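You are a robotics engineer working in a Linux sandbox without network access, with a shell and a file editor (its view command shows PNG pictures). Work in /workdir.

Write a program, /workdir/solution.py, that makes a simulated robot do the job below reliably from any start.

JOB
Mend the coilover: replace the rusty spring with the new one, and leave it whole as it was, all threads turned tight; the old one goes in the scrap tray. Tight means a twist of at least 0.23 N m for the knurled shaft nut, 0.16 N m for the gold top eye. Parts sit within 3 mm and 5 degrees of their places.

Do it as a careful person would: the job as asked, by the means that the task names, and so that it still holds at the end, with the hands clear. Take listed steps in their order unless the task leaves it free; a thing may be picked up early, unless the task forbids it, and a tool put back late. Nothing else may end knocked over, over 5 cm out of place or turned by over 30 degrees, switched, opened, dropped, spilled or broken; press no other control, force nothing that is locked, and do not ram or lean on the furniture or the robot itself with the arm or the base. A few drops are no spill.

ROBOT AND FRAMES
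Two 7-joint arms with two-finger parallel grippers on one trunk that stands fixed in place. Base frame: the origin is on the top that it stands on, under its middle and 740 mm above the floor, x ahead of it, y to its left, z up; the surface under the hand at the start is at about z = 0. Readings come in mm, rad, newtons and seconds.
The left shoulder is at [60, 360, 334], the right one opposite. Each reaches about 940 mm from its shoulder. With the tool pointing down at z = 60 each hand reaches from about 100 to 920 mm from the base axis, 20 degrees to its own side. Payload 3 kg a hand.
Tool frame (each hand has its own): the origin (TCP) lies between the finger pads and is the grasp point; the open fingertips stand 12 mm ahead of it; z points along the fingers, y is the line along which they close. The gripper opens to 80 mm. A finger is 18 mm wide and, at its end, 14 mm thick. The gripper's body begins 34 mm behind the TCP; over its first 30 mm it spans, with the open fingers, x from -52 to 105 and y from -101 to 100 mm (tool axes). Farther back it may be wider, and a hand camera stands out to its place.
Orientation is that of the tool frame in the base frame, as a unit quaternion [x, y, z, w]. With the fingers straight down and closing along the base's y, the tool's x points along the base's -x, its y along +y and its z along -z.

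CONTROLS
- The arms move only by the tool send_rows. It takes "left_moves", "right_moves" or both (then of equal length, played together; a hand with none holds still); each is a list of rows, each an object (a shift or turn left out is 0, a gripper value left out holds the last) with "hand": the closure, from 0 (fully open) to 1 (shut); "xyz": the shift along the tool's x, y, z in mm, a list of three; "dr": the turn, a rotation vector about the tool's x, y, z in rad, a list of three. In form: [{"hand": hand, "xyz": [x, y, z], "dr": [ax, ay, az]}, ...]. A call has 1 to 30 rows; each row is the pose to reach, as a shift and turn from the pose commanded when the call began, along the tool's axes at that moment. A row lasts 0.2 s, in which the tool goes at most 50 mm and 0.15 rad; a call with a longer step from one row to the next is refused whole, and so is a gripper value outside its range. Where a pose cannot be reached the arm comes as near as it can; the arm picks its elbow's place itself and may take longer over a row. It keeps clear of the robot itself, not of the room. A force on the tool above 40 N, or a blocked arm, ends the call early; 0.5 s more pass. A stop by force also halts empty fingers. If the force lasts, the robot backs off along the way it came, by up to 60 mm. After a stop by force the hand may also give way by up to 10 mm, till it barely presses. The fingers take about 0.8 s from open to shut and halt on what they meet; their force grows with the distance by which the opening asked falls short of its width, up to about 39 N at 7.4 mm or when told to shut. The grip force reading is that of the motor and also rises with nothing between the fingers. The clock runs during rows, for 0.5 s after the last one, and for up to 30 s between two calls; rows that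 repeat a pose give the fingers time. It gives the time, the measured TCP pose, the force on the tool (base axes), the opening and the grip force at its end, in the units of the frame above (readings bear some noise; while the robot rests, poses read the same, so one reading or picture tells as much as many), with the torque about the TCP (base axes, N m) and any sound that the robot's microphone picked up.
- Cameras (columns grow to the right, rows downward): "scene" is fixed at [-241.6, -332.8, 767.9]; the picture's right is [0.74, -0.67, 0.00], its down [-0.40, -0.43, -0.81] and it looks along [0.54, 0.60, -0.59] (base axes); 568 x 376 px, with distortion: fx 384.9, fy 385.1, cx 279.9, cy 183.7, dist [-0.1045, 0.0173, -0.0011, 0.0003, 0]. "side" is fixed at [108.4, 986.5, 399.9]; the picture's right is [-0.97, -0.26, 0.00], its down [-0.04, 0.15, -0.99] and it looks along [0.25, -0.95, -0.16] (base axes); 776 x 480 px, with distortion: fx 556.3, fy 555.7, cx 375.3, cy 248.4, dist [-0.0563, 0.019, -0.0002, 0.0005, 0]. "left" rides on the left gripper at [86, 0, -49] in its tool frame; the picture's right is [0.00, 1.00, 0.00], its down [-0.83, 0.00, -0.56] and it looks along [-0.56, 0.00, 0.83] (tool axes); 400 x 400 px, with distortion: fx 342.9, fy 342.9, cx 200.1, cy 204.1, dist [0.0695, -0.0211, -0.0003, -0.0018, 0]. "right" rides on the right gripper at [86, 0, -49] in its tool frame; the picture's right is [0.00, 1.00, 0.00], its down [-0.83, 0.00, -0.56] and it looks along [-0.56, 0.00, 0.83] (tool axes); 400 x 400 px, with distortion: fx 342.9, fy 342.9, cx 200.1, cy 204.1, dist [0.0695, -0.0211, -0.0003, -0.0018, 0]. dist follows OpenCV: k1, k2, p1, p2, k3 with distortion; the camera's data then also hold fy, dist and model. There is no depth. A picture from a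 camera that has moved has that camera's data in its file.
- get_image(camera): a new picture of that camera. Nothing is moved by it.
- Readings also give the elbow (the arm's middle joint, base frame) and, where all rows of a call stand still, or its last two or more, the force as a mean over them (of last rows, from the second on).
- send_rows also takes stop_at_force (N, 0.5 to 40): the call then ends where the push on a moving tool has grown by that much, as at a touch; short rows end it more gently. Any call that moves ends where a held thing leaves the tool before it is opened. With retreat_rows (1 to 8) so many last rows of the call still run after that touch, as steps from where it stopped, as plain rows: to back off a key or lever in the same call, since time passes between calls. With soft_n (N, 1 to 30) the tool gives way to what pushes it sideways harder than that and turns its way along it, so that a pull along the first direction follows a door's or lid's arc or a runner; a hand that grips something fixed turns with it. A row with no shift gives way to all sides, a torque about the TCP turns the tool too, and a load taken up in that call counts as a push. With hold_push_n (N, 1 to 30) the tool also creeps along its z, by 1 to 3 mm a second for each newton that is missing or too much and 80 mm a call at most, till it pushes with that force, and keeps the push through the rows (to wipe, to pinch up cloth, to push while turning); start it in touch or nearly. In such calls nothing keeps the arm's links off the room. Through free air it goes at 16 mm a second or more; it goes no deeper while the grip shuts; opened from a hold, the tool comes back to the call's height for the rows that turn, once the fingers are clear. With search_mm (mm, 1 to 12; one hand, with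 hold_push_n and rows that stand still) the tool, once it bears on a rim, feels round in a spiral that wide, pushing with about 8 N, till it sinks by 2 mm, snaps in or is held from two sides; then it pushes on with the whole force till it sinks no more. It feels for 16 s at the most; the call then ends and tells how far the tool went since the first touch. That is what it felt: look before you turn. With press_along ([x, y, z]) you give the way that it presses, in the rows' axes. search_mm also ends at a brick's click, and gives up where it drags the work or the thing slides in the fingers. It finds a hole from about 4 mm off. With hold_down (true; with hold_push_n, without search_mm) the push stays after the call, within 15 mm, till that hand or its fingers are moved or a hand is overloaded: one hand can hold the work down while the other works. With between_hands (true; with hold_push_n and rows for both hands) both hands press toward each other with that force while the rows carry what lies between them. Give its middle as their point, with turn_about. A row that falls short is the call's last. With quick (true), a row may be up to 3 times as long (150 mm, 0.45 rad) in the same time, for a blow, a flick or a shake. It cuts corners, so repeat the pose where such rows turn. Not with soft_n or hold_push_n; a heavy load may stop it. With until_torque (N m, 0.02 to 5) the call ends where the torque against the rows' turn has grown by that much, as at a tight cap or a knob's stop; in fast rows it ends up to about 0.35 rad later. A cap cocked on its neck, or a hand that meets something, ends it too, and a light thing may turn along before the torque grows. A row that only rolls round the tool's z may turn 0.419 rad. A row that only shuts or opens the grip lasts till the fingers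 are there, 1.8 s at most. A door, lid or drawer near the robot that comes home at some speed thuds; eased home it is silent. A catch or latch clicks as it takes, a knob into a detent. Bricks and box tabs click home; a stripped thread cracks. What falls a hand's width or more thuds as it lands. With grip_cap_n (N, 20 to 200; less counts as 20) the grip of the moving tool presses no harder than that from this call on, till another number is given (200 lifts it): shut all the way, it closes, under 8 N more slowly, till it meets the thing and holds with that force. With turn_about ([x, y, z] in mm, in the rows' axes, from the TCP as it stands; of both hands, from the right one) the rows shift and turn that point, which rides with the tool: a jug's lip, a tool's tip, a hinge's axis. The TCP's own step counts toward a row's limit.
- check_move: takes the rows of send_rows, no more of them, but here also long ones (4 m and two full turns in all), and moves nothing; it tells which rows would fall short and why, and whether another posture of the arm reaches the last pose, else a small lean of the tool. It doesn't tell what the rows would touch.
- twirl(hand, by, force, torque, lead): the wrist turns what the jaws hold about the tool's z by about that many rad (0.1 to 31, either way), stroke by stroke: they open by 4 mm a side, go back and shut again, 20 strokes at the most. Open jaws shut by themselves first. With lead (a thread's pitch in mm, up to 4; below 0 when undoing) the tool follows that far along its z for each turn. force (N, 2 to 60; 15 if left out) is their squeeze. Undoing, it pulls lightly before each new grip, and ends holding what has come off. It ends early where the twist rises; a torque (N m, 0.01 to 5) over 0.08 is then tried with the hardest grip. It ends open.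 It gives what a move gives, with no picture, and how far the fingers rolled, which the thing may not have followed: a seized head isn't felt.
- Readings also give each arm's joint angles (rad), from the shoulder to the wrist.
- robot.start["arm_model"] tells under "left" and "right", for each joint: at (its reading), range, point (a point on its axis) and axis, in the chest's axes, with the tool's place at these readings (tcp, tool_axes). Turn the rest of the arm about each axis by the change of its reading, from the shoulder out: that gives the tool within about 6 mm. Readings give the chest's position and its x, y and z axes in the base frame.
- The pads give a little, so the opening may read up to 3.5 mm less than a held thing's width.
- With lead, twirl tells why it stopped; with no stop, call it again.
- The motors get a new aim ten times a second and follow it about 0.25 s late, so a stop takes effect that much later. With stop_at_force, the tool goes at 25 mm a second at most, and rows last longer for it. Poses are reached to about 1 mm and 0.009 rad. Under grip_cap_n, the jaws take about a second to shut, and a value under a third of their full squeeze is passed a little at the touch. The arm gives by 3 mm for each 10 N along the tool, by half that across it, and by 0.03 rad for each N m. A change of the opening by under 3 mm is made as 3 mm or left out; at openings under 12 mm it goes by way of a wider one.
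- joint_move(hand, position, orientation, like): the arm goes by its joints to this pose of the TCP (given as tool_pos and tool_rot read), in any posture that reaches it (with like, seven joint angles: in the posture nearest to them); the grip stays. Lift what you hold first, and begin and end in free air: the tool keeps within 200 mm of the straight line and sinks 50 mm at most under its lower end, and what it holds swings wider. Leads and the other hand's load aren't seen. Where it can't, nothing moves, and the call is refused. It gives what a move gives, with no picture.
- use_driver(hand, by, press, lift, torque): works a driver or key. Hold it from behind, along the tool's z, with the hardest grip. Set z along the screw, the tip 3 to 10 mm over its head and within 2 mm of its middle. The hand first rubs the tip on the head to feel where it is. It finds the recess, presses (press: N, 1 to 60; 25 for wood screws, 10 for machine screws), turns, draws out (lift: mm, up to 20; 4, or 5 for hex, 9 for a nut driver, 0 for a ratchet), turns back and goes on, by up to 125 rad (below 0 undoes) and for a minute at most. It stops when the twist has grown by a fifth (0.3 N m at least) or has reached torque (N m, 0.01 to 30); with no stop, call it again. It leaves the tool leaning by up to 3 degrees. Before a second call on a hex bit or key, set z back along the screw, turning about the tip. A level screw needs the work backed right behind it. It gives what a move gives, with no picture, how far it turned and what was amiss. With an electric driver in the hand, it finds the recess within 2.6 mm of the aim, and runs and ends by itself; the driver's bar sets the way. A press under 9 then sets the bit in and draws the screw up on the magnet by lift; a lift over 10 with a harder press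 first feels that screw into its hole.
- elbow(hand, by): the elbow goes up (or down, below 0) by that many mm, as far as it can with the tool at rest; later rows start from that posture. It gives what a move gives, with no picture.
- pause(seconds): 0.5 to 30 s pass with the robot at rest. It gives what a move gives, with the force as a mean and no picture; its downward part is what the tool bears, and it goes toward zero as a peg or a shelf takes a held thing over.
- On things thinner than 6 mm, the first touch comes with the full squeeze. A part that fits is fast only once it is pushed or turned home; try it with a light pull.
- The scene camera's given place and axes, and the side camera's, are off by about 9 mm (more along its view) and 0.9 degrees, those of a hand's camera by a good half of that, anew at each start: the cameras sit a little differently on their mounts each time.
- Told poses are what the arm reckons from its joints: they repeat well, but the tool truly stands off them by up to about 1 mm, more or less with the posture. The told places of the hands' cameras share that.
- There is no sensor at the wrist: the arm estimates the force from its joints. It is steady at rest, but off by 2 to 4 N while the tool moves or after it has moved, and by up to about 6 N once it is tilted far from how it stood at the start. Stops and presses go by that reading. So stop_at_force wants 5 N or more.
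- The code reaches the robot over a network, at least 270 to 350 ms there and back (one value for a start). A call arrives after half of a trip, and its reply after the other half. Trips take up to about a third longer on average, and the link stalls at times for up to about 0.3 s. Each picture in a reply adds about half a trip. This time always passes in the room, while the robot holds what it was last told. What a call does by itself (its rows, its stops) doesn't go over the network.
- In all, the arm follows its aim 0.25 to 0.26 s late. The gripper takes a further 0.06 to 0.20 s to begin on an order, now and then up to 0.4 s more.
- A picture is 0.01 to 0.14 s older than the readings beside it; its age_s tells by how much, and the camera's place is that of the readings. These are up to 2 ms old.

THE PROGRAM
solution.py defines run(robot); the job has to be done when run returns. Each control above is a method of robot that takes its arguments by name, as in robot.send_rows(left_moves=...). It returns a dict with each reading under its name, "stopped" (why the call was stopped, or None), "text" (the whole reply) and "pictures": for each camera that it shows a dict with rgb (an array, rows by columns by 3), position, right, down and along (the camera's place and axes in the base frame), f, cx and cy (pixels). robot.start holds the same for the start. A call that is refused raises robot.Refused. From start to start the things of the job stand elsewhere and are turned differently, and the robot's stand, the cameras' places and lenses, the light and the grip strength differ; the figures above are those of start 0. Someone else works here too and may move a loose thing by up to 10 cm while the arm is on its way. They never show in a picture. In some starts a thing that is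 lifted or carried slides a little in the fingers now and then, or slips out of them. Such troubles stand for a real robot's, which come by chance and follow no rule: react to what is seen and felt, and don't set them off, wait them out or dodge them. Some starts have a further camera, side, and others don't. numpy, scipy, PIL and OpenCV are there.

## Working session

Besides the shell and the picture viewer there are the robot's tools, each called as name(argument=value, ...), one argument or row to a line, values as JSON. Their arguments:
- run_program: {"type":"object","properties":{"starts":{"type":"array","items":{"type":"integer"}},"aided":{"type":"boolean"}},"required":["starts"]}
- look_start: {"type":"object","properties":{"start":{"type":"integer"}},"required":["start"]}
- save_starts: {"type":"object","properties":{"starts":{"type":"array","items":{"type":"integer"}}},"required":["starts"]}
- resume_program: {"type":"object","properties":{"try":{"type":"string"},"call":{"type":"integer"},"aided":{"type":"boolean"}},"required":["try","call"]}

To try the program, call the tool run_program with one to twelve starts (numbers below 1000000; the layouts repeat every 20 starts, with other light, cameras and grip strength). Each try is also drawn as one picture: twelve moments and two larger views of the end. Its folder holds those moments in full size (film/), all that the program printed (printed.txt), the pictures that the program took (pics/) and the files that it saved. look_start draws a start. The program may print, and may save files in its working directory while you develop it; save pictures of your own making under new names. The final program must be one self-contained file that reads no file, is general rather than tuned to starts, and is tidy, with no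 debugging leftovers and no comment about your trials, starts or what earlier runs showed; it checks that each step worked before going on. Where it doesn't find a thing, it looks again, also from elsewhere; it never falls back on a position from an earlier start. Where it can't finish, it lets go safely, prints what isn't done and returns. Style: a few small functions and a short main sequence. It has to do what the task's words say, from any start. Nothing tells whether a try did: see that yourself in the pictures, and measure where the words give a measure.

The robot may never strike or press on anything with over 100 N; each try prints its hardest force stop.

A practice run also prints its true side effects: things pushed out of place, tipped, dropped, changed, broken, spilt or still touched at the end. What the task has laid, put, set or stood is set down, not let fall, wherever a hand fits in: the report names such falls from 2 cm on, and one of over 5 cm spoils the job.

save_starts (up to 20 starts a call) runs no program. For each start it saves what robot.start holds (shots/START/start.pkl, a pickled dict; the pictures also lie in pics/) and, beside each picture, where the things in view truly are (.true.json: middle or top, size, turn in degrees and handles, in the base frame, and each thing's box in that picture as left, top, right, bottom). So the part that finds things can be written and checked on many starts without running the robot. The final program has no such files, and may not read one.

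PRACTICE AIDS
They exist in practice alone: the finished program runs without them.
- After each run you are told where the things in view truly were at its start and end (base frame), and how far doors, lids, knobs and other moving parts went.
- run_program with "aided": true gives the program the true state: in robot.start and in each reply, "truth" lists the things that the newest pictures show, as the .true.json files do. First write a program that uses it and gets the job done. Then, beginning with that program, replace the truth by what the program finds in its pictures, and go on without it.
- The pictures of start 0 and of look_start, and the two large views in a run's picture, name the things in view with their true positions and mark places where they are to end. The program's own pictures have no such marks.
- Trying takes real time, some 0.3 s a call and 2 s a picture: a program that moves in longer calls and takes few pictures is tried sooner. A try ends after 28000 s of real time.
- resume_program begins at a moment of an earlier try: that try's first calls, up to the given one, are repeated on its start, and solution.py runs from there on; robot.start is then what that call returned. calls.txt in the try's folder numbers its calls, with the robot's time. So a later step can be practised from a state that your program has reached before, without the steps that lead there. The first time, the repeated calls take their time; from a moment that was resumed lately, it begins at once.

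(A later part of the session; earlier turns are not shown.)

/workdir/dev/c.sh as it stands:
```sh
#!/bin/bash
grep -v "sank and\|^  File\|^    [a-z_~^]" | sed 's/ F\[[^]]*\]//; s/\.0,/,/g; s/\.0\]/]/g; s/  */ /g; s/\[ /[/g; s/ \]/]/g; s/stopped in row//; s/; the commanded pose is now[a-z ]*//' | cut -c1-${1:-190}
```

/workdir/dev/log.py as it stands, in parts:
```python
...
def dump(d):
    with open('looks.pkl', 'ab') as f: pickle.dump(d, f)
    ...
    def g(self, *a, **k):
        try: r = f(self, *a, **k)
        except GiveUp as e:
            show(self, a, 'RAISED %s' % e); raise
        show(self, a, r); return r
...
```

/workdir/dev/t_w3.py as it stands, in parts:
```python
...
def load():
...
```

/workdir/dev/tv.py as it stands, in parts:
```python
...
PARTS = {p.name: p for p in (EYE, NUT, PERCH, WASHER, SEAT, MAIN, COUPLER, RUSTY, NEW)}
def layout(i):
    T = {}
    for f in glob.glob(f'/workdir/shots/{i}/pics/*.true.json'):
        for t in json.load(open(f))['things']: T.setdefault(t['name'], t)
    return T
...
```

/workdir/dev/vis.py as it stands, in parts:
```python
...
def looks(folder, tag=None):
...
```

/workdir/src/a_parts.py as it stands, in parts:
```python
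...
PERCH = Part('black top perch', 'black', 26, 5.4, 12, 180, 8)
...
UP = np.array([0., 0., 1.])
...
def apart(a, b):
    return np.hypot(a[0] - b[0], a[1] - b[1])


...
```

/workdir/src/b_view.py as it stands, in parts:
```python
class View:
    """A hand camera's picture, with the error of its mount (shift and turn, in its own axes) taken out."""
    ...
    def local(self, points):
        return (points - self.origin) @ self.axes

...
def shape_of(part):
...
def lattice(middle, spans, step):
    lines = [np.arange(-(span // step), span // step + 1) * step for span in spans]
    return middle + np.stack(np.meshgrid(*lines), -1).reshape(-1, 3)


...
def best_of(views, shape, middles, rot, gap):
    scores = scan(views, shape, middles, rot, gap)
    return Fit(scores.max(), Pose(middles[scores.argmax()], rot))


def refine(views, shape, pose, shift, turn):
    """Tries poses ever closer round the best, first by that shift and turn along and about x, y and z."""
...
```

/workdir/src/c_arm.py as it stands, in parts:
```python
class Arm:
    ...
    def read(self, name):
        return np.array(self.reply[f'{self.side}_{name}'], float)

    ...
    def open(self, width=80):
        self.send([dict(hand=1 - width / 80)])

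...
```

run_program(
  starts=[261,263,268,273,274,276,260,262,269,272,279,266],
  aided=true,
)

```text
start 261: the program ran to its end; ended at 1550 s after 778 calls; force stops 0; side effects: none; picture: runs/043_start261/film.png
truly, at the start (base frame, mm): new spring middle [133.0, 41.0, 13.0], turned -10.0 degrees; red spring coupler middle [268.0, 70.0, 80.0], turned -90.0 degrees; yellow main spring middle [268.0, 70.0, 124.0], turned -90.0 degrees; white spring seat middle [268.0, 70.0, 166.0], turned -90.0 degrees; bronze thrust washer middle [268.0, 70.0, 176.0], turned -90.0 degrees; black top perch middle [268.0, 70.0, 186.0], turned -90.0 degrees; knurled shaft nut middle [268.0, 70.0, 197.0], turned -90.0 degrees; gold top eye middle [268.0, 70.0, 223.0], turned -90.0 degrees; rusty spring middle [268.0, 70.0, 63.0], turned -90.0 degrees; scrap top [289.0, -202.0, 4.0], turned -112.0 degrees; leaflet middle [510.0, 125.0, 133.0], turned -80.0 degrees
truly, at the end (base frame, mm): new spring middle [268.0, 70.0, 63.0], turned 68.0 degrees; red spring coupler middle [268.0, 70.0, 80.0], turned -92.0 degrees; yellow main spring middle [268.0, 70.0, 124.0], turned -88.0 degrees; white spring seat middle [268.0, 70.0, 166.0], turned -106.0 degrees; bronze thrust washer middle [268.0, 70.0, 176.0], turned 148.0 degrees; black top perch middle [268.0, 69.0, 186.0], turned -93.0 degrees; knurled shaft nut middle [268.0, 70.0, 197.0], turned -99.0 degrees; gold top eye middle [268.0, 70.0, 223.0], turned -92.0 degrees; rusty spring middle [294.0, -198.0, 17.0], turned -150.0 degrees; scrap top [289.0, -202.0, 4.0], turned -112.0 degrees; leaflet middle [510.0, 125.0, 133.0], turned -80.0 degrees
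cpu 82 slips 0 BAD 0 FAIL 0 The coilover is mended.

start 263: the program ran to its end; ended at 1640 s after 801 calls; force stops 0; side effects: none; picture: runs/043_start263/film.png
truly, at the start (base frame, mm): new spring middle [220.0, 307.0, 13.0], turned 61.0 degrees; red spring coupler middle [268.0, 170.0, 80.0], turned -90.0 degrees; yellow main spring middle [268.0, 170.0, 124.0], turned -90.0 degrees; white spring seat middle [268.0, 170.0, 166.0], turned -90.0 degrees; bronze thrust washer middle [268.0, 170.0, 176.0], turned -90.0 degrees; black top perch middle [268.0, 170.0, 186.0], turned -90.0 degrees; knurled shaft nut middle [268.0, 170.0, 197.0], turned -90.0 degrees; gold top eye middle [268.0, 170.0, 223.0], turned -90.0 degrees; rusty spring middle [268.0, 170.0, 63.0], turned -90.0 degrees; scrap top [457.0, -21.0, 4.0], turned -118.0 degrees; leaflet middle [546.0, 388.0, 133.0], turned -95.0 degrees
truly, at the end (base frame, mm): new spring middle [268.0, 170.0, 63.0], turned 141.0 degrees; red spring coupler middle [268.0, 170.0, 80.0], turned -92.0 degrees; yellow main spring middle [268.0, 171.0, 124.0], turned -92.0 degrees; white spring seat middle [268.0, 170.0, 166.0], turned -75.0 degrees; bronze thrust washer middle [268.0, 169.0, 176.0], turned -93.0 degrees; black top perch middle [268.0, 170.0, 186.0], turned -101.0 degrees; knurled shaft nut middle [268.0, 170.0, 197.0], turned -96.0 degrees; gold top eye middle [268.0, 170.0, 223.0], turned -91.0 degrees; rusty spring middle [459.0, -16.0, 17.0], turned -60.0 degrees; scrap top [457.0, -21.0, 4.0], turned -118.0 degrees
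cpu 82 slips 0 BAD 0 FAIL 0 The coilover is mended.

start 268: the program ran to its end; ended at 1638 s after 803 calls; force stops 0; side effects: none; picture: runs/043_start268/film.png
truly, at the start (base frame, mm): new spring middle [284.0, 224.0, 13.0], turned 17.0 degrees; red spring coupler middle [318.0, 120.0, 80.0], turned -90.0 degrees; yellow main spring middle [318.0, 120.0, 124.0], turned -90.0 degrees; white spring seat middle [318.0, 120.0, 166.0], turned -90.0 degrees; bronze thrust washer middle [318.0, 120.0, 176.0], turned -90.0 degrees; black top perch middle [318.0, 120.0, 186.0], turned -90.0 degrees; knurled shaft nut middle [318.0, 120.0, 197.0], turned -90.0 degrees; gold top eye middle [318.0, 120.0, 223.0], turned -90.0 degrees; rusty spring middle [318.0, 120.0, 63.0], turned -90.0 degrees; scrap top [514.0, -128.0, 4.0], turned -92.0 degrees; leaflet middle [507.0, 319.0, 133.0], turned -98.0 degrees
truly, at the end (base frame, mm): new spring middle [318.0, 120.0, 63.0], turned 18.0 degrees; red spring coupler middle [319.0, 120.0, 80.0], turned -90.0 degrees; yellow main spring middle [319.0, 119.0, 124.0], turned -94.0 degrees; white spring seat middle [318.0, 120.0, 166.0], turned -93.0 degrees; bronze thrust washer middle [318.0, 120.0, 176.0], turned -85.0 degrees; black top perch middle [318.0, 120.0, 186.0], turned -56.0 degrees; knurled shaft nut middle [318.0, 120.0, 197.0], turned -97.0 degrees; gold top eye middle [318.0, 120.0, 223.0], turned -90.0 degrees; rusty spring middle [517.0, -130.0, 17.0], turned -150.0 degrees; scrap top [514.0, -128.0, 4.0], turned -92.0 degrees; leaflet middle [507.0, 319.0, 133.0], turned -98.0 degrees
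cpu 84 slips 0 BAD 0 FAIL 0 The coilover is mended.

start 273: the program ran to its end; ended at 1759 s after 833 calls; force stops 0; side effects: none; picture: runs/043_start273/film.png
truly, at the start (base frame, mm): new spring middle [343.0, 136.0, 13.0], turned -154.0 degrees; red spring coupler middle [368.0, 20.0, 80.0], turned -90.0 degrees; yellow main spring middle [368.0, 20.0, 124.0], turned -90.0 degrees; white spring seat middle [368.0, 20.0, 166.0], turned -90.0 degrees; black top perch middle [368.0, 20.0, 186.0], turned -90.0 degrees; knurled shaft nut middle [368.0, 20.0, 197.0], turned -90.0 degrees; gold top eye middle [368.0, 20.0, 223.0], turned -90.0 degrees; rusty spring middle [368.0, 20.0, 63.0], turned -90.0 degrees; scrap top [393.0, -186.0, 4.0], turned -90.0 degrees; leaflet middle [581.0, 182.0, 133.0], turned -88.0 degrees
truly, at the end (base frame, mm): new spring middle [368.0, 20.0, 63.0], turned -156.0 degrees; red spring coupler middle [368.0, 20.0, 80.0], turned -91.0 degrees; yellow main spring middle [368.0, 21.0, 124.0], turned -90.0 degrees; white spring seat middle [368.0, 20.0, 166.0], turned -92.0 degrees; black top perch middle [368.0, 21.0, 186.0], turned -93.0 degrees; knurled shaft nut middle [368.0, 20.0, 197.0], turned -100.0 degrees; gold top eye middle [368.0, 20.0, 223.0], turned 88.0 degrees; rusty spring middle [396.0, -182.0, 17.0], turned -150.0 degrees; scrap top [393.0, -186.0, 4.0], turned -90.0 degrees; leaflet middle [581.0, 182.0, 133.0], turned -88.0 degrees; scrap tray middle [393.0, -186.0, 14.0], turned -90.0 degrees
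cpu 83 slips 0 BAD 1 FAIL 0 The coilover is mended.

start 274: the program ran to its end; ended at 2094 s after 954 calls; force stops 0; side effects: none; picture: runs/043_start274/film.png
truly, at the start (base frame, mm): new spring middle [195.0, 153.0, 13.0], turned 146.0 degrees; red spring coupler middle [268.0, 20.0, 80.0], turned -90.0 degrees; yellow main spring middle [268.0, 20.0, 124.0], turned -90.0 degrees; white spring seat middle [268.0, 20.0, 166.0], turned -90.0 degrees; bronze thrust washer middle [268.0, 20.0, 176.0], turned -90.0 degrees; black top perch middle [268.0, 20.0, 186.0], turned -90.0 degrees; knurled shaft nut middle [268.0, 20.0, 197.0], turned -90.0 degrees; gold top eye middle [268.0, 20.0, 223.0], turned -90.0 degrees; rusty spring middle [268.0, 20.0, 63.0], turned -90.0 degrees; scrap top [443.0, -282.0, 4.0], turned -106.0 degrees; leaflet middle [492.0, 84.0, 133.0], turned -78.0 degrees
truly, at the end (base frame, mm): new spring middle [268.0, 20.0, 63.0], turned 106.0 degrees; red spring coupler middle [268.0, 20.0, 80.0], turned -90.0 degrees; yellow main spring middle [268.0, 20.0, 124.0], turned -91.0 degrees; white spring seat middle [268.0, 20.0, 166.0], turned -82.0 degrees; bronze thrust washer middle [268.0, 20.0, 176.0], turned -97.0 degrees; black top perch middle [269.0, 20.0, 186.0], turned -92.0 degrees; knurled shaft nut middle [268.0, 20.0, 197.0], turned -97.0 degrees; gold top eye middle [268.0, 20.0, 223.0], turned 89.0 degrees; rusty spring middle [448.0, -280.0, 17.0], turned 0.0 degrees; scrap top [443.0, -282.0, 4.0], turned -106.0 degrees; leaflet middle [492.0, 84.0, 133.0], turned -78.0 degrees
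cpu 142 slips 1 BAD 0 FAIL 0 The coilover is mended.

start 276: the program ran to its end; ended at 1546 s after 788 calls; force stops 0; side effects: none; picture: runs/043_start276/film.png
truly, at the start (base frame, mm): new spring middle [69.0, 170.0, 13.0], turned 131.0 degrees; red spring coupler middle [218.0, 70.0, 80.0], turned -90.0 degrees; yellow main spring middle [218.0, 70.0, 124.0], turned -90.0 degrees; white spring seat middle [218.0, 70.0, 166.0], turned -90.0 degrees; bronze thrust washer middle [218.0, 70.0, 176.0], turned -90.0 degrees; black top perch middle [218.0, 70.0, 186.0], turned -90.0 degrees; knurled shaft nut middle [218.0, 70.0, 197.0], turned -90.0 degrees; gold top eye middle [218.0, 70.0, 223.0], turned -90.0 degrees; rusty spring middle [218.0, 70.0, 63.0], turned -90.0 degrees; scrap top [261.0, -142.0, 4.0], turned -67.0 degrees; leaflet middle [504.0, 257.0, 133.0], turned -96.0 degrees
truly, at the end (base frame, mm): new spring middle [218.0, 71.0, 63.0], turned -40.0 degrees; red spring coupler middle [218.0, 70.0, 80.0], turned -91.0 degrees; yellow main spring middle [218.0, 70.0, 124.0], turned -91.0 degrees; white spring seat middle [218.0, 70.0, 166.0], turned -76.0 degrees; bronze thrust washer middle [218.0, 70.0, 176.0], turned -77.0 degrees; black top perch middle [218.0, 70.0, 186.0], turned -168.0 degrees; knurled shaft nut middle [218.0, 70.0, 197.0], turned -97.0 degrees; gold top eye middle [218.0, 70.0, 223.0], turned -94.0 degrees; rusty spring middle [268.0, -144.0, 17.0], turned 60.0 degrees; scrap top [261.0, -142.0, 4.0], turned -67.0 degrees; scrap tray middle [261.0, -142.0, 14.0], turned -67.0 degrees; leaflet middle [504.0, 257.0, 133.0], turned -96.0 degrees
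cpu 77 slips 0 BAD 9 FAIL 0 The coilover is mended.

start 260: the program ran to its end; ended at 1578 s after 787 calls; force stops 0; side effects: none; picture: runs/043_start260/film.png
truly, at the start (base frame, mm): new spring middle [198.0, 177.0, 13.0], turned 117.0 degrees; red spring coupler middle [318.0, 170.0, 80.0], turned -90.0 degrees; yellow main spring middle [318.0, 170.0, 124.0], turned -90.0 degrees; white spring seat middle [318.0, 170.0, 166.0], turned -90.0 degrees; bronze thrust washer middle [318.0, 170.0, 176.0], turned -90.0 degrees; black top perch middle [318.0, 170.0, 186.0], turned -90.0 degrees; knurled shaft nut middle [318.0, 170.0, 197.0], turned -90.0 degrees; gold top eye middle [318.0, 170.0, 223.0], turned -90.0 degrees; rusty spring middle [318.0, 170.0, 63.0], turned -90.0 degrees; scrap top [322.0, -40.0, 4.0], turned -92.0 degrees; leaflet middle [598.0, 228.0, 133.0], turned -93.0 degrees
truly, at the end (base frame, mm): new spring middle [318.0, 170.0, 63.0], turned 25.0 degrees; red spring coupler middle [318.0, 169.0, 80.0], turned -95.0 degrees; yellow main spring middle [319.0, 169.0, 124.0], turned -85.0 degrees; white spring seat middle [319.0, 170.0, 166.0], turned -92.0 degrees; bronze thrust washer middle [318.0, 170.0, 176.0], turned -92.0 degrees; black top perch middle [318.0, 169.0, 186.0], turned -93.0 degrees; knurled shaft nut middle [318.0, 170.0, 197.0], turned -52.0 degrees; gold top eye middle [318.0, 170.0, 223.0], turned -92.0 degrees; rusty spring middle [324.0, -36.0, 17.0], turned -105.0 degrees; scrap top [322.0, -40.0, 4.0], turned -92.0 degrees; leaflet middle [598.0, 228.0, 133.0], turned -93.0 degrees; scrap tray middle [322.0, -40.0, 14.0], turned -92.0 degrees
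cpu 95 slips 0 BAD 0 FAIL 0 The coilover is mended.

start 262: the program ran to its end; ended at 1739 s after 842 calls; force stops 1, the hardest at 40 N; side effects: none; picture: runs/043_start262/film.png
truly, at the start (base frame, mm): new spring middle [406.0, 276.0, 13.0], turned 46.0 degrees; red spring coupler middle [368.0, -30.0, 80.0], turned -90.0 degrees; yellow main spring middle [368.0, -30.0, 124.0], turned -90.0 degrees; white spring seat middle [368.0, -30.0, 166.0], turned -90.0 degrees; bronze thrust washer middle [368.0, -30.0, 176.0], turned -90.0 degrees; black top perch middle [368.0, -30.0, 186.0], turned -90.0 degrees; knurled shaft nut middle [368.0, -30.0, 197.0], turned -90.0 degrees; gold top eye middle [368.0, -30.0, 223.0], turned -90.0 degrees; rusty spring middle [368.0, -30.0, 63.0], turned -90.0 degrees; scrap top [388.0, -234.0, 4.0], turned -95.0 degrees; leaflet middle [624.0, 108.0, 133.0], turned -85.0 degrees
truly, at the end (base frame, mm): new spring middle [368.0, -30.0, 63.0], turned 17.0 degrees; red spring coupler middle [368.0, -30.0, 80.0], turned -88.0 degrees; yellow main spring middle [368.0, -29.0, 124.0], turned -91.0 degrees; white spring seat middle [368.0, -30.0, 166.0], turned -92.0 degrees; bronze thrust washer middle [368.0, -30.0, 176.0], turned -77.0 degrees; black top perch middle [368.0, -30.0, 186.0], turned -93.0 degrees; knurled shaft nut middle [368.0, -30.0, 197.0], turned -96.0 degrees; gold top eye middle [368.0, -30.0, 223.0], turned -93.0 degrees; rusty spring middle [395.0, -236.0, 17.0], turned -120.0 degrees; scrap top [388.0, -234.0, 4.0], turned -95.0 degrees; leaflet middle [624.0, 108.0, 133.0], turned -85.0 degrees; scrap tray middle [388.0, -234.0, 14.0], turned -95.0 degrees
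cpu 89 slips 2 BAD 3 FAIL 0 The coilover is mended.

start 269: the program ran to its end; ended at 1610 s after 813 calls; force stops 0; side effects: none; picture: runs/043_start269/film.png
truly, at the start (base frame, mm): new spring middle [228.0, 49.0, 13.0], turned -161.0 degrees; red spring coupler middle [318.0, 70.0, 80.0], turned -90.0 degrees; yellow main spring middle [318.0, 70.0, 124.0], turned -90.0 degrees; white spring seat middle [318.0, 70.0, 166.0], turned -90.0 degrees; bronze thrust washer middle [318.0, 70.0, 176.0], turned -90.0 degrees; black top perch middle [318.0, 70.0, 186.0], turned -90.0 degrees; knurled shaft nut middle [318.0, 70.0, 197.0], turned -90.0 degrees; gold top eye middle [318.0, 70.0, 223.0], turned -90.0 degrees; rusty spring middle [318.0, 70.0, 63.0], turned -90.0 degrees; scrap top [349.0, -222.0, 4.0], turned -51.0 degrees; leaflet middle [544.0, 363.0, 133.0], turned -83.0 degrees
truly, at the end (base frame, mm): new spring middle [318.0, 71.0, 63.0], turned 138.0 degrees; red spring coupler middle [318.0, 70.0, 80.0], turned -91.0 degrees; yellow main spring middle [317.0, 70.0, 124.0], turned -91.0 degrees; white spring seat middle [318.0, 70.0, 166.0], turned -167.0 degrees; bronze thrust washer middle [318.0, 70.0, 176.0], turned 163.0 degrees; black top perch middle [318.0, 70.0, 186.0], turned -93.0 degrees; knurled shaft nut middle [318.0, 70.0, 197.0], turned -96.0 degrees; gold top eye middle [318.0, 70.0, 223.0], turned -93.0 degrees; rusty spring middle [352.0, -217.0, 17.0], turned 75.0 degrees; scrap top [349.0, -222.0, 4.0], turned -51.0 degrees
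cpu 73 slips 0 BAD 0 FAIL 0 The coilover is mended.

start 272: the program ran to its end; ended at 1570 s after 782 calls; force stops 0; side effects: none; picture: runs/043_start272/film.png
truly, at the start (base frame, mm): new spring middle [246.0, 149.0, 13.0], turned 56.0 degrees; red spring coupler middle [318.0, 20.0, 80.0], turned -90.0 degrees; yellow main spring middle [318.0, 20.0, 124.0], turned -90.0 degrees; white spring seat middle [318.0, 20.0, 166.0], turned -90.0 degrees; bronze thrust washer middle [318.0, 20.0, 176.0], turned -90.0 degrees; black top perch middle [318.0, 20.0, 186.0], turned -90.0 degrees; knurled shaft nut middle [318.0, 20.0, 197.0], turned -90.0 degrees; gold top eye middle [318.0, 20.0, 223.0], turned -90.0 degrees; rusty spring middle [318.0, 20.0, 63.0], turned -90.0 degrees; scrap top [283.0, -164.0, 4.0], turned -90.0 degrees; leaflet middle [546.0, 268.0, 133.0], turned -92.0 degrees
truly, at the end (base frame, mm): new spring middle [318.0, 20.0, 63.0], turned 53.0 degrees; red spring coupler middle [318.0, 20.0, 80.0], turned -92.0 degrees; yellow main spring middle [318.0, 20.0, 124.0], turned -90.0 degrees; white spring seat middle [318.0, 20.0, 166.0], turned -91.0 degrees; bronze thrust washer middle [317.0, 20.0, 176.0], turned -77.0 degrees; black top perch middle [318.0, 20.0, 186.0], turned -93.0 degrees; knurled shaft nut middle [318.0, 20.0, 197.0], turned -25.0 degrees; gold top eye middle [318.0, 20.0, 223.0], turned -92.0 degrees; rusty spring middle [288.0, -161.0, 17.0], turned -150.0 degrees; scrap top [283.0, -164.0, 4.0], turned -90.0 degrees; scrap tray middle [283.0, -164.0, 14.0], turned -90.0 degrees; leaflet middle [546.0, 268.0, 133.0], turned -92.0 degrees
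cpu 73 slips 0 BAD 1 FAIL 0 The coilover is mended.

start 279: the program ran to its end; ended at 1613 s after 802 calls; force stops 0; side effects: none; picture: runs/043_start279/film.png
truly, at the start (base frame, mm): new spring middle [260.0, 193.0, 13.0], turned -89.0 degrees; red spring coupler middle [268.0, 70.0, 80.0], turned -90.0 degrees; yellow main spring middle [268.0, 70.0, 124.0], turned -90.0 degrees; white spring seat middle [268.0, 70.0, 166.0], turned -90.0 degrees; bronze thrust washer middle [268.0, 70.0, 176.0], turned -90.0 degrees; black top perch middle [268.0, 70.0, 186.0], turned -90.0 degrees; knurled shaft nut middle [268.0, 70.0, 197.0], turned -90.0 degrees; gold top eye middle [268.0, 70.0, 223.0], turned -90.0 degrees; rusty spring middle [268.0, 70.0, 63.0], turned -90.0 degrees; scrap top [213.0, -181.0, 4.0], turned -69.0 degrees; leaflet middle [527.0, 361.0, 133.0], turned -102.0 degrees
truly, at the end (base frame, mm): new spring middle [268.0, 70.0, 63.0], turned -28.0 degrees; red spring coupler middle [268.0, 70.0, 80.0], turned -91.0 degrees; yellow main spring middle [268.0, 71.0, 124.0], turned -91.0 degrees; white spring seat middle [268.0, 70.0, 166.0], turned -92.0 degrees; bronze thrust washer middle [268.0, 70.0, 176.0], turned -77.0 degrees; black top perch middle [268.0, 70.0, 186.0], turned -108.0 degrees; knurled shaft nut middle [268.0, 70.0, 197.0], turned -89.0 degrees; gold top eye middle [268.0, 70.0, 223.0], turned -91.0 degrees; rusty spring middle [217.0, -177.0, 17.0], turned -135.0 degrees; scrap top [213.0, -181.0, 4.0], turned -69.0 degrees
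cpu 70 slips 0 BAD 0 FAIL 0 The coilover is mended.

start 266: the program ran to its end; ended at 2827 s after 1313 calls; force stops 0; side effects: none; picture: runs/043_start266/film.png
truly, at the start (base frame, mm): new spring middle [293.0, 332.0, 13.0], turned -109.0 degrees; red spring coupler middle [318.0, 170.0, 80.0], turned -90.0 degrees; yellow main spring middle [318.0, 170.0, 124.0], turned -90.0 degrees; white spring seat middle [318.0, 170.0, 166.0], turned -90.0 degrees; black top perch middle [318.0, 170.0, 186.0], turned -90.0 degrees; knurled shaft nut middle [318.0, 170.0, 197.0], turned -90.0 degrees; gold top eye middle [318.0, 170.0, 223.0], turned -90.0 degrees; rusty spring middle [318.0, 170.0, 63.0], turned -90.0 degrees; scrap top [271.0, -96.0, 4.0], turned -82.0 degrees
truly, at the end (base frame, mm): new spring middle [318.0, 170.0, 63.0], turned -138.0 degrees; red spring coupler middle [318.0, 170.0, 80.0], turned -91.0 degrees; yellow main spring middle [318.0, 170.0, 124.0], turned 76.0 degrees; white spring seat middle [318.0, 170.0, 166.0], turned -91.0 degrees; black top perch middle [318.0, 170.0, 186.0], turned 168.0 degrees; knurled shaft nut middle [318.0, 170.0, 197.0], turned -111.0 degrees; gold top eye middle [318.0, 170.0, 223.0], turned -91.0 degrees; rusty spring middle [282.0, -96.0, 17.0], turned -135.0 degrees; scrap top [271.0, -96.0, 4.0], turned -82.0 degrees; leaflet middle [573.0, 284.0, 133.0], turned -94.0 degrees
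cpu 128 slips 5 BAD 16 FAIL 1 The coilover is mended.
```

```bash
cd /workdir; grep -h "tighten" runs/04[0-3]*/log.txt | grep -o "tighten.*" | grep ", 223\]" | sed 's/.*223\], \(-\?[0-9]*\).*/\1/' | sort -n | uniq -c | tr '\n' ';'; echo; for s in 276 262 273 272; do echo == $s; grep -h "BAD\|FAIL\|STOP\|JOINT\|^survey" runs/043_start$s/log.txt | dev/c.sh 190; done; echo == 266; cat runs/043_start266/log.txt | dev/c.sh 150 | grep -v "^look.* 0 $\|^ plan\|^ pick t\|^ put t"
```

```text
== 276
survey t53 [218.4 68.2] err [0.4 -1.8] tray [7.3 0.4] new [8.2 -1.9] leaf [8.9 -0.1] side 105/72 tower [440 -40] 105/72 cam [-1.3 -3.8 1.6] [-1. 0.1 -0.]
look new t77 r165/35 0.58 [73.3 167.7 13.] tilt 0 err [4.3 -2.3 0.] tt 0 BAD
look main t634 r105/72 0.69 [218.2 66.2 124.] tilt 0 err [0.2 -3.8 0.] tt 0 BAD
look main t665 r105/72 0.76 [439.5 -39.4 40.] tilt 0 err [0.5 -3.4 0.] tt 0 BAD
look coupler t674 r105/71 0.48 [218.3 66.8 80.] tilt 0 err [0.3 -3.2 0.] tt 0 BAD
look rusty t713 r105/72 0.38 [218.5 66.1 63.] tilt 0 err [0.5 -3.9 0.] tt 0 BAD
look new t880 r105/72 0.75 [442.1 -42.3 103.7] tilt 0 err [0.1 -3.3 0.7] tt 6 BAD
look new t913 r105/72 0.49 [218.6 66.6 63.] tilt 0 err [0.6 -4.4 0.] tt 0 BAD
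look coupler t957 r105/72 0.54 [218.1 67.8 80.] tilt 0 err [0.1 -3.2 0.] tt 0 BAD
look main t997 r105/72 0.69 [218.4 65.7 124.] tilt 0 err [0.4 -3.3 0.] tt 0 BAD
== 262
survey t56 [368.2 -31.2] err [0.2 -1.2] tray [6.5 -1.5] new [7.3 -1.5] leaf [14.6 -3.] side 90/72 tower [560 -180] 105/72 cam [-2.6 -1.7 2.8] [-1.3 0.4 -0.1]
 STOP t555 [221.5 120. 14.6]  9 (right hand): the force on the tool passed its limit at 40 N (the readings are from after the []
 STOP t673 [368.1 -36.7 204.4]  9 (right hand): the held thing left the tool[]
look rusty t765 r90/72 0.38 [367.5 -33.1 63.] tilt 0 err [-0.5 -3.1 0.] tt 0 BAD
look rusty t797 r105/72 0.56 [557. -179.4 101.] tilt 0 err [-0. -3.4 0.] tt 0 BAD
 STOP t1166 [220.9 117.5 181.3]  6 (right hand): the held thing left the tool['heard: thud']
look eye t1541 r60/0 0.42 [258. -43.5 20.] tilt 0 err [-2. -3.5 0.] tt 0 dh 8 BAD
== 273
survey t58 [367.7 21.] err [-0.3 1.] tray [5.7 4.8] new [6.1 3.6] leaf [17.5 2.9] side 90/72 tower [200 140] 90/72 cam [-2.6 -3.6 -4.6] [-1.1 -0.1 -0.4]
look eye t1518 r0/0 0.40 [209.1 -77. 20.] tilt 0 err [-4.9 -0. 0.] tt 0 dh -42 BAD
== 272
survey t54 [316.1 19.7] err [-1.9 -0.3] tray [2.5 2.] new [2.1 -1.] leaf [5.9 -1.] side 90/72 tower [480 -80] 90/72 cam [1.7 -3.6 -0.3] [-0.6 -0. 0.1]
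look rusty t827 r15/0 0.45 [287.4 -161.8 17.1] tilt 9 err [-0.6 -0.8 0.1] tt 0 BAD
== 266
survey t58 [318.7 168.] err [0.7 -2.] tray [8.6 -2.5] new [8.3 -3.1] leaf [22.3 -4.9] side 90/72 tower [180 160] 90/72 cam [-5.2 -1.6 5.8] [-1.3 0.1 0
look eye t98 r0/0 0.63 [318.7 168.4 223.] tilt 0 err [0.7 -1.6 0.] tt 0 dh 1 
 undo t211 r0/0 [317.6 169.4 240.5] w13.7 M -0.07 [([318, 170, 233], 1, 0)] axis [318.2 169.8]
look eye t229 r255/-1 0.38 [222.2 262.7 20.] tilt 0 err [1.2 0.7 0.] tt 0 dh -3 
 undo t399 r0/0 [317.4 169.5 220.4] w29.1 M -0.04 [([318, 170, 211], 1, 0)] axis [317.9 169.7]
 STOP t475 [391.7 -0.5 274.8]  6 (right hand): the held thing left the tool['heard: thud']
 put RAISED it slipped out of the fingers t475 r243/-1 [391.7 -0.5 274.8] w14.3 [([380, 38, 6], -112, 0)] dev 1 3
black top perch: it slipped out of the fingers
look main t717 r90/72 0.65 [317.4 165.5 124.] tilt 0 err [-0.6 -4.5 0.] tt 0 BAD
look main t748 r90/72 0.67 [180.1 162.6 40.] tilt 0 err [-0.9 -4.4 0.] tt 0 BAD
look coupler t758 r90/72 0.46 [317.2 166.3 80.] tilt 0 err [-0.8 -3.7 0.] tt 0 BAD
look coupler t788 r90/72 0.61 [180.5 165. 84.] tilt 0 err [-0.5 -3. 0.] tt 0 BAD
look rusty t799 r90/72 0.38 [317.5 165.1 63.] tilt 0 err [-0.5 -4.9 0.] tt 0 BAD
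look rusty t829 r90/72 0.46 [180.7 165.5 101.] tilt 0 err [-0.3 -3.5 0.] tt 0 BAD
 FAIL [313.1 329.9 479.8] 180/20 at t910 r180/21 [297.8 284.5 479.2] w73.5 [1. 0.8 0.3 0.5 0.1 2. 1.3] None
new spring: the arm did not get there
look new t926 r285/0 0.64 [293.5 329.5 18.4] tilt 0 err [0.5 -2.5 5.4] tt 0 BAD
look new t958 r285/0 0.61 [292.1 330.1 18.4] tilt 0 err [-0.9 -1.9 5.4] tt 0 BAD
 put RAISED it does not go down to its place t988 r269/20 [181.7 165. 117.3] w51.0 [([181, 164, 105], 146, 6)] dev 1 4
 STOP t998 [291.5 332.1 57.]  9 (right hand): the held thing left the tool['heard: thud']
 put RAISED it slipped out of the fingers t998 r16/20 [291.5 332.1 57.] w1.1 [([413, 181, 26], -58, 91)] dev 1 5
new spring: it slipped out of the fingers
look new t1015 r255/0 0.00 [298.3 324.8 18.4] tilt 0 err [-137.7 195.8 -6.6] tt 90 BAD
look new t1046 r210/0 0.53 [436.7 128.3 25.7] tilt 90 err [0.7 -0.7 0.7] tt 90 
look coupler t1059 r90/72 0.62 [180.7 165.9 84.] tilt 0 err [-0.3 -3.1 0.] tt 0 BAD
look new t1079 r135/0 0.59 [435.7 127.4 25.7] tilt 90 err [-0.3 -1.6 0.7] tt 90 
 pick RAISED the fingers did not get it squarely t1095 r187/0 [423.8 125.3 34.3] w50.8 [([436, 129, 25], 112, 90)] dev 7 17
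new spring: the fingers did not get it squarely
look new t1121 r225/0 0.51 [436.5 127.8 25.7] tilt 90 err [0.5 -1.2 0.7] tt 90 
look coupler t1134 r90/72 0.62 [180.6 165.8 84.] tilt 0 err [-0.4 -3.2 0.] tt 0 BAD
look new t1154 r150/0 0.55 [436.8 126.7 25.7] tilt 90 err [0.8 -2.3 0.7] tt 90 
 pick RAISED the fingers did not get it squarely t1173 r322/20 [430.3 130.9 45.7] w25.6 [([435, 128, 25], 143, 90)] dev 0 0
new spring: the fingers did not get it squarely
look new t1198 r255/0 0.53 [436.2 127.1 25.7] tilt 90 err [1.2 -0.9 0.7] tt 90 
look coupler t1211 r90/72 0.62 [180.5 165.9 84.] tilt 0 err [-0.5 -3.1 0.] tt 0 BAD
look new t1231 r135/0 0.57 [436.5 126.5 25.7] tilt 90 err [1.5 -1.5 0.7] tt 90 
 pick RAISED the fingers did not get it squarely t1252 r8/20 [426.4 125.5 41.9] w25.6 [([440, 127, 25], -174, 89)] dev 10 23
new spring: the fingers did not get it squarely
look new t1275 r255/0 0.58 [441.3 126.9 25.7] tilt 90 err [0.3 -1.1 0.7] tt 90 
look new t1309 r135/0 0.54 [442.3 125.3 25.7] tilt 90 err [1.3 -2.7 0.7] tt 90 
look new t1373 r120/0 0.49 [441. -100.5 25.7] tilt 90 err [-0. -1.5 0.7] tt 90 
look new t1431 r120/0 0.66 [439.3 -101.9 13.] tilt 0 err [-0.7 -1.9 0.] tt 180 
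 STOP t1452 [439.2 -102.1 135.8]  4 (right hand): the held thing left the tool[]
 put RAISED it slipped out of the fingers t1452 r270/0 [439.2 -102.1 135.8] w0.0 [([446, -105, 13], -138, 180)] dev 0 1
new spring: it slipped out of the fingers
look new t1472 r30/0 0.68 [446.3 -106.5 13.] tilt 0 err [0.3 -1.5 0.] tt 180 
look coupler t1487 r90/72 0.61 [180.6 165.8 84.] tilt 0 err [-0.4 -3.2 0.] tt 0 BAD
look new t1508 r120/0 0.66 [445.9 -106.4 13.] tilt 0 err [-0.1 -1.4 0.] tt 180 
look new t1550 r90/72 0.59 [180.4 164.5 101.] tilt 0 err [-0.6 -3.5 0.] tt 180 BAD
look new t1582 r90/72 0.50 [317.6 166. 63.] tilt 0 err None None 
look coupler t1591 r90/72 0.61 [180.5 165. 84.] tilt 0 err None None 
look coupler t1624 r90/72 0.53 [317.5 166.5 80.] tilt 0 err None None 
look main t1633 r90/72 0.69 [180.8 164.6 40.] tilt 0 err None None 
 STOP t1648 [181.7 160.9 297.7]  7 (right hand): the held thing left the tool['heard: thud, thud']
 put RAISED it slipped out of the fingers t1648 r90/72 [181.7 160.9 297.7] w0.0 [] dev 2 11
yellow main spring: it slipped out of the fingers
look main t1658 r90/72 0.07 [251.3 237. 31.2] tilt 81 err None None 
look main t1687 r300/0 0.42 [283.9 421.6 25.7] tilt 90 err None None 
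 JOINT r clear False [436.4 -755.7 496.7] 153/-2 from 300/0 
 JOINT l clear False [440. -120. 360.] 0/-55 from 241/35 
 JOINT l clear False [436.5 756.1 496.7] 207/-2 from 0/-55 
look main t1760 r30/0 0.68 [440.4 -120.2 40.] tilt 0 err None None 
look main t1807 r90/72 0.71 [181.2 157.5 40.] tilt 0 err None None 
look main t1844 r90/72 0.67 [317.2 164.8 124.] tilt 0 err [-0.8 -4.2 0.] tt 0 BAD
 start t2117 r179/0 [317.5 169.9 213.2] w30.1 M 0.14 [([318, 170, 205], 165, 0)] axis [317.9 169.7]
 run_down t2231 r293/0 [318. 169.6 205.2] w30.2 M -0.05 [([318, 170, 197], -82, 0)] axis [317.9 169.7]
289:30.2:0.05 285:30.2:0.24 281:30.2:0.13 277:30.1:0.13 273:29.8:0.19 269:29.4:-0.02 265:29.1:0.25 261:29.1:0.34 257:29.1:0.33 253:29.1:0.39 249:29.3:
 start t2300 r180/0 [317.8 169.5 235.1] w13.7 M 0.12 [([321, 170, 228], -180, 0)] axis [317.9 169.7]
 STOP t2302 [317.7 169.5 235.] ['heard: thud']
 run_down t2376 r292/0 [317.7 169.4 230.9] w0.0 M 0.02 [([419, 52, 9], -169, 99)] axis [317.9 169.7]
289:0.0:0.05 285:0.0:0.03 281:0.0:-0.08 277:0.0:-0.01 273:0.0:0.05 269:0.0:0.04 265:0.0:0.05 261:0.0:0.12 257:0.0:0.16 253:0.0:0.16 248:0.0:0.00 244:0
gold top eye: it does not come tight
look eye t2435 r180/0 0.13 [331.4 145.8 21.4] tilt 81 err [-87.6 93.8 12.4] tt 99 dh -49 BAD
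look eye t2469 r240/0 0.58 [420.3 50.9 9.8] tilt 99 err [1.3 -1.1 0.8] tt 99 dh -2 
 STOP t2493 [419.8 50.9 238.]  7 (right hand): the held thing left the tool['heard: thud']
 put RAISED it slipped out of the fingers t2493 r189/0 [419.8 50.9 238.] w0.0 [([445, 125, 15], 119, 78)] dev 1 2
gold top eye: it slipped out of the fingers
look eye t2531 r60/0 0.45 [443.1 120.1 9.8] tilt 99 err [1.1 -1.9 0.8] tt 99 dh -3 
 JOINT r clear False [436.4 -755.7 496.7] 153/-2 from 60/0 
look eye t2686 r195/0 0.46 [422.5 13.9 20.] tilt 0 err [0.5 -1.1 0.] tt 0 dh 5 
 start t2719 r180/0 [319.5 169.7 237.1] w13.7 M 0.11 [([318, 170, 228], -180, 0)] axis [317.9 169.7]
 run_down t2797 r292/0 [317.8 169.4 231.] w13.7 M -0.02 [([318, 170, 223], -68, 0)] axis [317.9 169.7]
289:13.7:0.04 285:13.7:0.13 281:13.7:0.25 277:13.7:0.12 273:13.7:0.26 269:13.7:0.34 266:14.0:0.38 261:14.4:0.56 258:15.3:0.72 tighten t2807 r258/0 [31
look eye t2822 r0/0 0.63 [318.5 168.8 223.] tilt 0 err [0.5 -1.2 0.] tt 0 dh 1 
The coilover is mended.
```

```bash
cd /workdir/dev; cat vis.py | head -40; cat t_calib.py; grep -h "^survey" ../runs/04[23]*/log.txt | sed 's/.*cam//' | tr -d '[]' | awk '{for(i=1;i<=6;i++){s[i]+=$i;q[i]+=$i*$i};n++} END{for(i=1;i<=6;i++) printf "%.2f+-%.2f ", s[i]/n, sqrt(q[i]/n-(s[i]/n)^2)}'
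```

```text
import pickle, glob, sys, time
def src(*names): return ''.join(open(f'/workdir/src/{n}.py').read() for n in names)
def looks(folder, tag=None):
    import cv2
    out = []
    with open(folder + '/looks.pkl', 'rb') as f:
        while True:
            try: d = pickle.load(f)
            except EOFError: return out
            if tag is None or d['tag'].startswith(tag):
                d['pic']['rgb'] = cv2.imdecode(d['pic']['rgb'], 1); out.append(d)
from tv import *
import tv
for arg in sys.argv[1:]:
  tv.CONTRAST, tv.BLUR, tv.FINE = map(float, arg.split(',')); E = []; R = []; Z = []; D = {}
  for run in sorted(glob.glob('../runs/024_start20*')):
    T = layout(int(run.split('start')[1]) % 20); ax = np.r_[T['gold top eye']['centre'][:2], 0.]
    V = [View(l['pic'], np.zeros(6)) for l in looks(run, 'survey')[-8:]]
    x, res = calib(V, ax); E.append(x[6:] - ax[:2]); R.append(res.std()); Z.append(x[2])
    Ls = looks(run, 'look'); done = set()
    for a, b in list(zip(Ls[::2], Ls[1::2]))[:22]:
        n = a['tag'][5:]; t = a['truth'].get(n)
        if not t or t['tilt'] > 2 or (n, t['centre'][2]) in done: continue
        done.add((n, t['centre'][2])); W = [View(l['pic'], x[:6]) for l in (a, b)]; c = np.array(t['centre'])
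        s, p = refine(W, shape_of(PARTS[n]), Pose(c, attitude(t['yaw'])), (1.5, 1.5, 0), (0, 0, 0), tv.FINE)
        s2, p2 = refine(W, shape_of(PARTS[n]), p, (1, 1, 2), (0, 0, 0), tv.FINE)
        xx = a['rot'][:, 0] * [1, 1, 0]; xx /= np.linalg.norm(xx)
        D.setdefault((n[:9], int(c[2])), []).append([10 * s, (p.middle - c) @ xx, (p.middle - c) @ a['rot'][:, 1], (p2.middle - c)[2]])
  print(arg, *E, 'rms %.2f' % np.sqrt(np.mean(np.square(E))), 'res %.2f' % np.mean(R), 'z', np.array(Z))
  for k, d in sorted(D.items()):
      if len(d) > 3: print('   ', k, len(d), 'min', np.min(d, 0)[:1], 'mean', np.mean(d, 0), 'sd', np.std(d, 0)[1:])
-0.86+-2.60 -2.63+-2.25 -1.96+-4.86 -0.93+-0.34 0.13+-0.29 0.07+-0.35 
```

```bash
cd /workdir/dev; cat > t_bias.py <<'E'
from tv import *
from multiprocessing import Pool
np.set_printoptions(precision=2)
def obs(run):
    T = layout(int(run.split('start')[1]) % 20); ax = np.r_[T['gold top eye']['centre'][:2], 0.]; O = []
    L = looks(run); err = L[-1]['err']; S = [l for l in L if l['tag'] == 'survey']
    items = [(l, PERCH, ax + 186 * UP, 'cal%d' % k) for k, l in enumerate(S[3:11])]
    for l in L:
        t = l['truth'].get(l['tag'][5:])
        if l['tag'].startswith('look') and t and t['tilt'] < 2 and 'eye' not in l['tag']:
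            p = PARTS[l['tag'][5:]]; c = np.array(t['centre'], float)
            if np.linalg.norm(c - l['guess'][0][0]) < 6: items.append((l, p, c, p.name.split()[-2 if p.name.endswith('spring') else -1] + ('/side' if l['rot'][2, 2] > -.5 else '/top') + ('/d' if apart(c, ax) < 5 else '')))
    for l, p, c, name in items:
        v = View(l['pic'], err); f = refine([v], shape_of(p), best_of([v], shape_of(p), lattice(c, (6, 6, 0), 2), np.eye(3), 1.5).pose, (1.5, 1.5, 2), (0, 0, 0))
        if f.score > .35: O.append((name, v.local(f.pose.middle), {k: l['pic'][k] for k in ('position', 'right', 'down', 'along')}, c, l['rot'], l['pos']))
    return run[-3:], err, O
if __name__ == '__main__':
    with Pool(2) as p: pickle.dump(p.map(obs, sorted(glob.glob('../runs/043*')), 1), open('/tmp/obs.pkl', 'wb'))
E
cat > t_bias2.py <<'E'
from tv import *
np.set_printoptions(precision=2)
Dd = {}; X = []
for run, err, O in pickle.load(open('/tmp/obs.pkl', 'rb')):
    def res(g, w=.95):
        out = []
        for name, q, pic, c, rot, pos in O:
            axes = np.column_stack([pic[n] for n in ('right', 'down', 'along')]); o = pic['position'] + axes @ g[:3]; a = axes @ Rotation.from_rotvec(g[3:]).as_matrix()
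            e = (c - o) @ a - q; out.append(e - w * q * (e @ q) / (q @ q))
        return np.array(out)
    r = least_squares(lambda g: np.r_[res(g).ravel(), g[:3] / 15, g[3:] / .03], err, loss='soft_l1', f_scale=.5).x
    print(run, len(O), 'cal', err[:3], np.degrees(err[3:]), 'true', r[:3], np.degrees(r[3:]), 'rms %.2f' % res(r).std()); X.append(np.r_[r[:3] - err[:3], np.degrees(r[3:] - err[3:])])
    for o, e, f in zip(O, res(r, 1), res(r, 0)): Dd.setdefault(o[0], []).append(np.r_[e[:2], f @ o[1] / np.linalg.norm(o[1]), np.linalg.norm(o[1])])
print('true-cal', np.mean(X, 0), np.std(X, 0))
for k, d in sorted(Dd.items()): print(k, len(d), np.mean(d, 0), np.std(d, 0)[:3])
E
export OMP_NUM_THREADS=1; time python3 t_bias.py; python3 t_bias2.py
```

```text
260 72 cal [-1.97 -5.06  2.45] [-0.49 -0.53  0.77] true [-1.08 -3.92  4.73] [-0.1  -0.83 -0.15] rms 0.44
261 71 cal [-0.65 -0.14 -1.73] [-0.5   0.07  0.19] true [-1.17  1.35 -3.11] [-0.02  0.21 -0.15] rms 0.68
262 73 cal [-2.6  -1.73  2.84] [-1.32  0.39 -0.1 ] true [-1.13  1.36  6.6 ] [-0.26 -0.1  -0.91] rms 0.61
263 74 cal [-3.19 -0.01  8.57] [-0.3   0.43 -0.31] true [-1.81  1.67 11.99] [ 0.2  -0.07 -0.56] rms 0.57
266 73 cal [-5.23 -1.59  5.8 ] [-1.31  0.12  0.3 ] true [-4.12  0.68 13.54] [-0.37 -0.11  0.02] rms 1.02
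268 72 cal [-1.    2.19  2.99] [-0.54  0.24 -0.01] true [-1.91  4.19  4.96] [ 0.13  0.56 -0.69] rms 0.50
269 71 cal [ 3.84 -2.38 -7.83] [-1.25  0.39  0.27] true [  4.5   -0.56 -11.58] [-0.7   0.21 -0.06] rms 0.93
272 72 cal [ 1.66 -3.6  -0.32] [-0.58 -0.03  0.11] true [ 1.15 -0.7   0.85] [ 0.42  0.27 -1.37] rms 1.07
273 70 cal [-2.64 -3.62 -4.58] [-1.13 -0.12 -0.41] true [-1.18 -1.18 -5.91] [-0.48 -0.56 -0.96] rms 0.62
274 69 cal [ -2.42  -3.17 -11.2 ] [-0.32  0.49  0.34] true [ -1.89  -1.39 -10.33] [0.32 0.37 0.46] rms 0.77
276 67 cal [-1.28 -3.77  1.61] [-1.04  0.14 -0.01] true [ 0.43 -1.29  8.4 ] [-0.18 -0.39 -0.63] rms 0.87
279 73 cal [ 0.64 -3.74 -4.54] [-0.65  0.29  0.24] true [ 0.69 -0.78 -0.95] [ 0.3   0.29 -0.26] rms 0.61
true-cal [ 0.61  2.17  2.09  0.72 -0.17 -0.55] [0.85 0.6  3.18 0.22 0.29 0.39]
cal0 12 [  1.35   1.03  -2.22 225.7 ] [1.95 1.04 2.71]
cal1 12 [  0.02   0.02  -1.11 157.95] [1.16 0.5  2.53]
cal2 12 [ -0.12  -0.17  -1.24 157.07] [1.36 1.39 2.89]
cal3 12 [ -0.19  -0.08  -0.14 222.85] [1.75 0.91 2.62]
cal4 12 [ -0.81  -0.17  -1.39 187.84] [0.82 1.31 2.1 ]
cal5 5 [ -0.85   0.62  -0.39 183.6 ] [0.89 0.66 0.54]
cal6 12 [ -0.26  -0.57  -1.45 147.77] [0.61 0.82 2.31]
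cal7 12 [ -0.37  -0.14  -1.57 158.17] [0.57 0.99 2.14]
coupler/side 58 [  0.1   -0.24  -4.35 191.52] [0.32 0.5  2.54]
coupler/side/d 46 [  0.08   0.19  -1.23 190.29] [0.53 0.58 2.53]
main/side 44 [  0.21  -0.04  -1.93 221.31] [0.42 0.36 2.16]
main/side/d 50 [  0.13  -0.05  -1.09 219.07] [0.36 0.43 2.64]
new/side 20 [  0.45  -0.44  -1.3  196.38] [0.46 0.46 1.85]
new/side/d 22 [ -0.04  -0.33   0.27 193.95] [0.52 0.36 2.5 ]
new/top 42 [  0.08   0.1   -3.01 245.58] [1.15 1.06 3.45]
nut/top 50 [ -0.09   0.33  -0.06 184.28] [0.87 0.98 4.  ]
nut/top/d 48 [ -0.06   0.23  -0.74 153.66] [1.28 0.67 3.09]
perch/top 50 [ -0.03   0.06  -1.72 162.81] [0.98 0.89 3.14]
perch/top/d 48 [ -0.11  -0.28  -1.61 155.67] [1.24 0.61 2.75]
rusty/side 24 [  0.07  -0.43  -1.46 195.15] [0.37 0.58 3.88]
rusty/side/d 24 [  0.12  -0.38  -1.32 194.46] [0.42 0.47 2.67]
rusty/top 48 [ -0.1    0.47  -1.13 190.57] [0.91 1.15 3.32]
seat/top 48 [ -0.14  -0.26  -3.07 160.68] [0.95 0.89 2.66]
seat/top/d 48 [ -0.05   0.04  -1.92 155.77] [1.24 0.67 2.85]
washer/top 50 [ -0.16   0.33  -3.72 175.45] [0.8  0.89 2.95]
washer/top/d 48 [ -0.23   0.41  -3.44 155.71] [1.32 0.74 2.83]
real	0m45.961s
user	1m27.826s
sys	0m1.046s
```

```bash
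cd /workdir; python3 - <<'E'
import re, glob, numpy as np
R = {'eye': [], 'nut': []}; Y = []
for f in sorted(glob.glob('runs/04[0-3]*/log.txt')):
    L = open(f).read(); ax = None
    m = re.search(r'survey t\d+ \[(.*?)\] err \[(.*?)\]', L)
    if not m: continue
    ax = np.array(m[1].split(), float) - np.array(m[2].split(), float)
    for m in re.finditer(r'start (RAISED [a-z ]*)? ?t(\d+) r\S+ \[(.*?)\] w(\S+) .*?\[\(\[(.*?)\], (\S+), (\S+)\)\]', L):
        c = np.array(m[5].split(','), float); k = 'eye' if float(m[4]) < 20 else 'nut'
        R[k].append('%.0f%s' % (np.hypot(*(c[:2] - ax)), '!(%s)' % f[5:17] if m[1] else ''))
    for m in re.finditer(r'tighten  t\d+ .*?\[\(\[(.*?)\], (\S+), (\S+)\)\]', L):
        if float(m[1].split(',')[2]) > 215: Y.append(int(float(m[2])) % 180)
for k in R: print(k, ' '.join(R[k]))
print(np.unique(Y, return_counts=True))
E
grep -n "t1079" -A14 runs/043_start266/log.txt | dev/c.sh 160; head -c 600 runs/043_start266/calls.txt
```

```text
eye 0 0 0 0 0 0 0 0 0 0 2!(042_start234) 0 0 1!(042_start240) 0 0 0 0 0 0 0 0!(042_start254) 0 0 0 0 4!(043_start262) 0 0 3 0 0!(043_start268) 0 4!(043_start269) 0 0 0 2!(043_start274) 0 0 0
nut 0 0 0 0 0 0 0 0 0 0 0 0 0 0 0 0 0 0 0 0 0 0 0 0 0 0 0 0 0 0 0 0 0
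(array([86, 87, 88, 89, 90]), array([ 1,  4, 15,  8,  5]))
71:look new t1079 r135/0 0.59 [435.7 127.4 25.7] tilt 90 err [-0.3 -1.6 0.7] tt 90 
72- plan new damper () r187/0 > [440 -100 0] 270/0
73- pick RAISED the fingers did not get it squarely t1095 r187/0 [423.8 125.3 34.3] w50.8 [([436, 129, 25], 112, 90)] dev 7 17
74-new spring: the fingers did not get it squarely
75-look new t1121 r225/0 0.51 [436.5 127.8 25.7] tilt 90 err [0.5 -1.2 0.7] tt 90 
76-look coupler t1134 r90/72 0.62 [180.6 165.8 84.] tilt 0 err [-0.4 -3.2 0.] tt 0 BAD
77-look new t1154 r150/0 0.55 [436.8 126.7 25.7] tilt 90 err [0.8 -2.3 0.7] tt 90 
78- plan new damper () r322/20 > [440 -100 0] 270/20
79- pick RAISED the fingers did not get it squarely t1173 r322/20 [430.3 130.9 45.7] w25.6 [([435, 128, 25], 143, 90)] dev 0 0
80-new spring: the fingers did not get it squarely
81-look new t1198 r255/0 0.53 [436.2 127.1 25.7] tilt 90 err [1.2 -0.9 0.7] tt 90 
82-look coupler t1211 r90/72 0.62 [180.5 165.9 84.] tilt 0 err [-0.5 -3.1 0.] tt 0 BAD
83-look new t1231 r135/0 0.57 [436.5 126.5 25.7] tilt 90 err [1.5 -1.5 0.7] tt 90 
84- plan new damper () r8/20 > [440 -100 0] 270/20
85- pick RAISED the fingers did not get it squarely t1252 r8/20 [426.4 125.5 41.9] w25.6 [([440, 127, 25], -174, 89)] dev 10 23
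1 3.0 s joint_move
2 5.6 s joint_move
3 6.0 s get_image
4 9.3 s send_rows
5 9.6 s get_image
6 12.1 s send_rows
7 12.5 s get_image
8 14.9 s send_rows
9 16.6 s send_rows
10 16.9 s get_image
11 18.5 s send_rows
12 20.0 s send_rows
13 20.4 s get_image
14 22.1 s send_rows
15 27.5 s joint_move
16 28.9 s send_rows
17 29.2 s get_image
18 31.0 s send_rows
19 31.4 s get_image
20 35.1 s send_rows
21 36.4 s send_rows
22 36.8 s get_image
23 39.0 s send_rows
24 39.4 s get_image
25 41.6 s send_rows
26 42.8 s send_rows
27 43.1 s get_image
28 44.4 s send_rows
29 44.8 s get_image
30 49.2 s send_rows
31 51.6 s j
```

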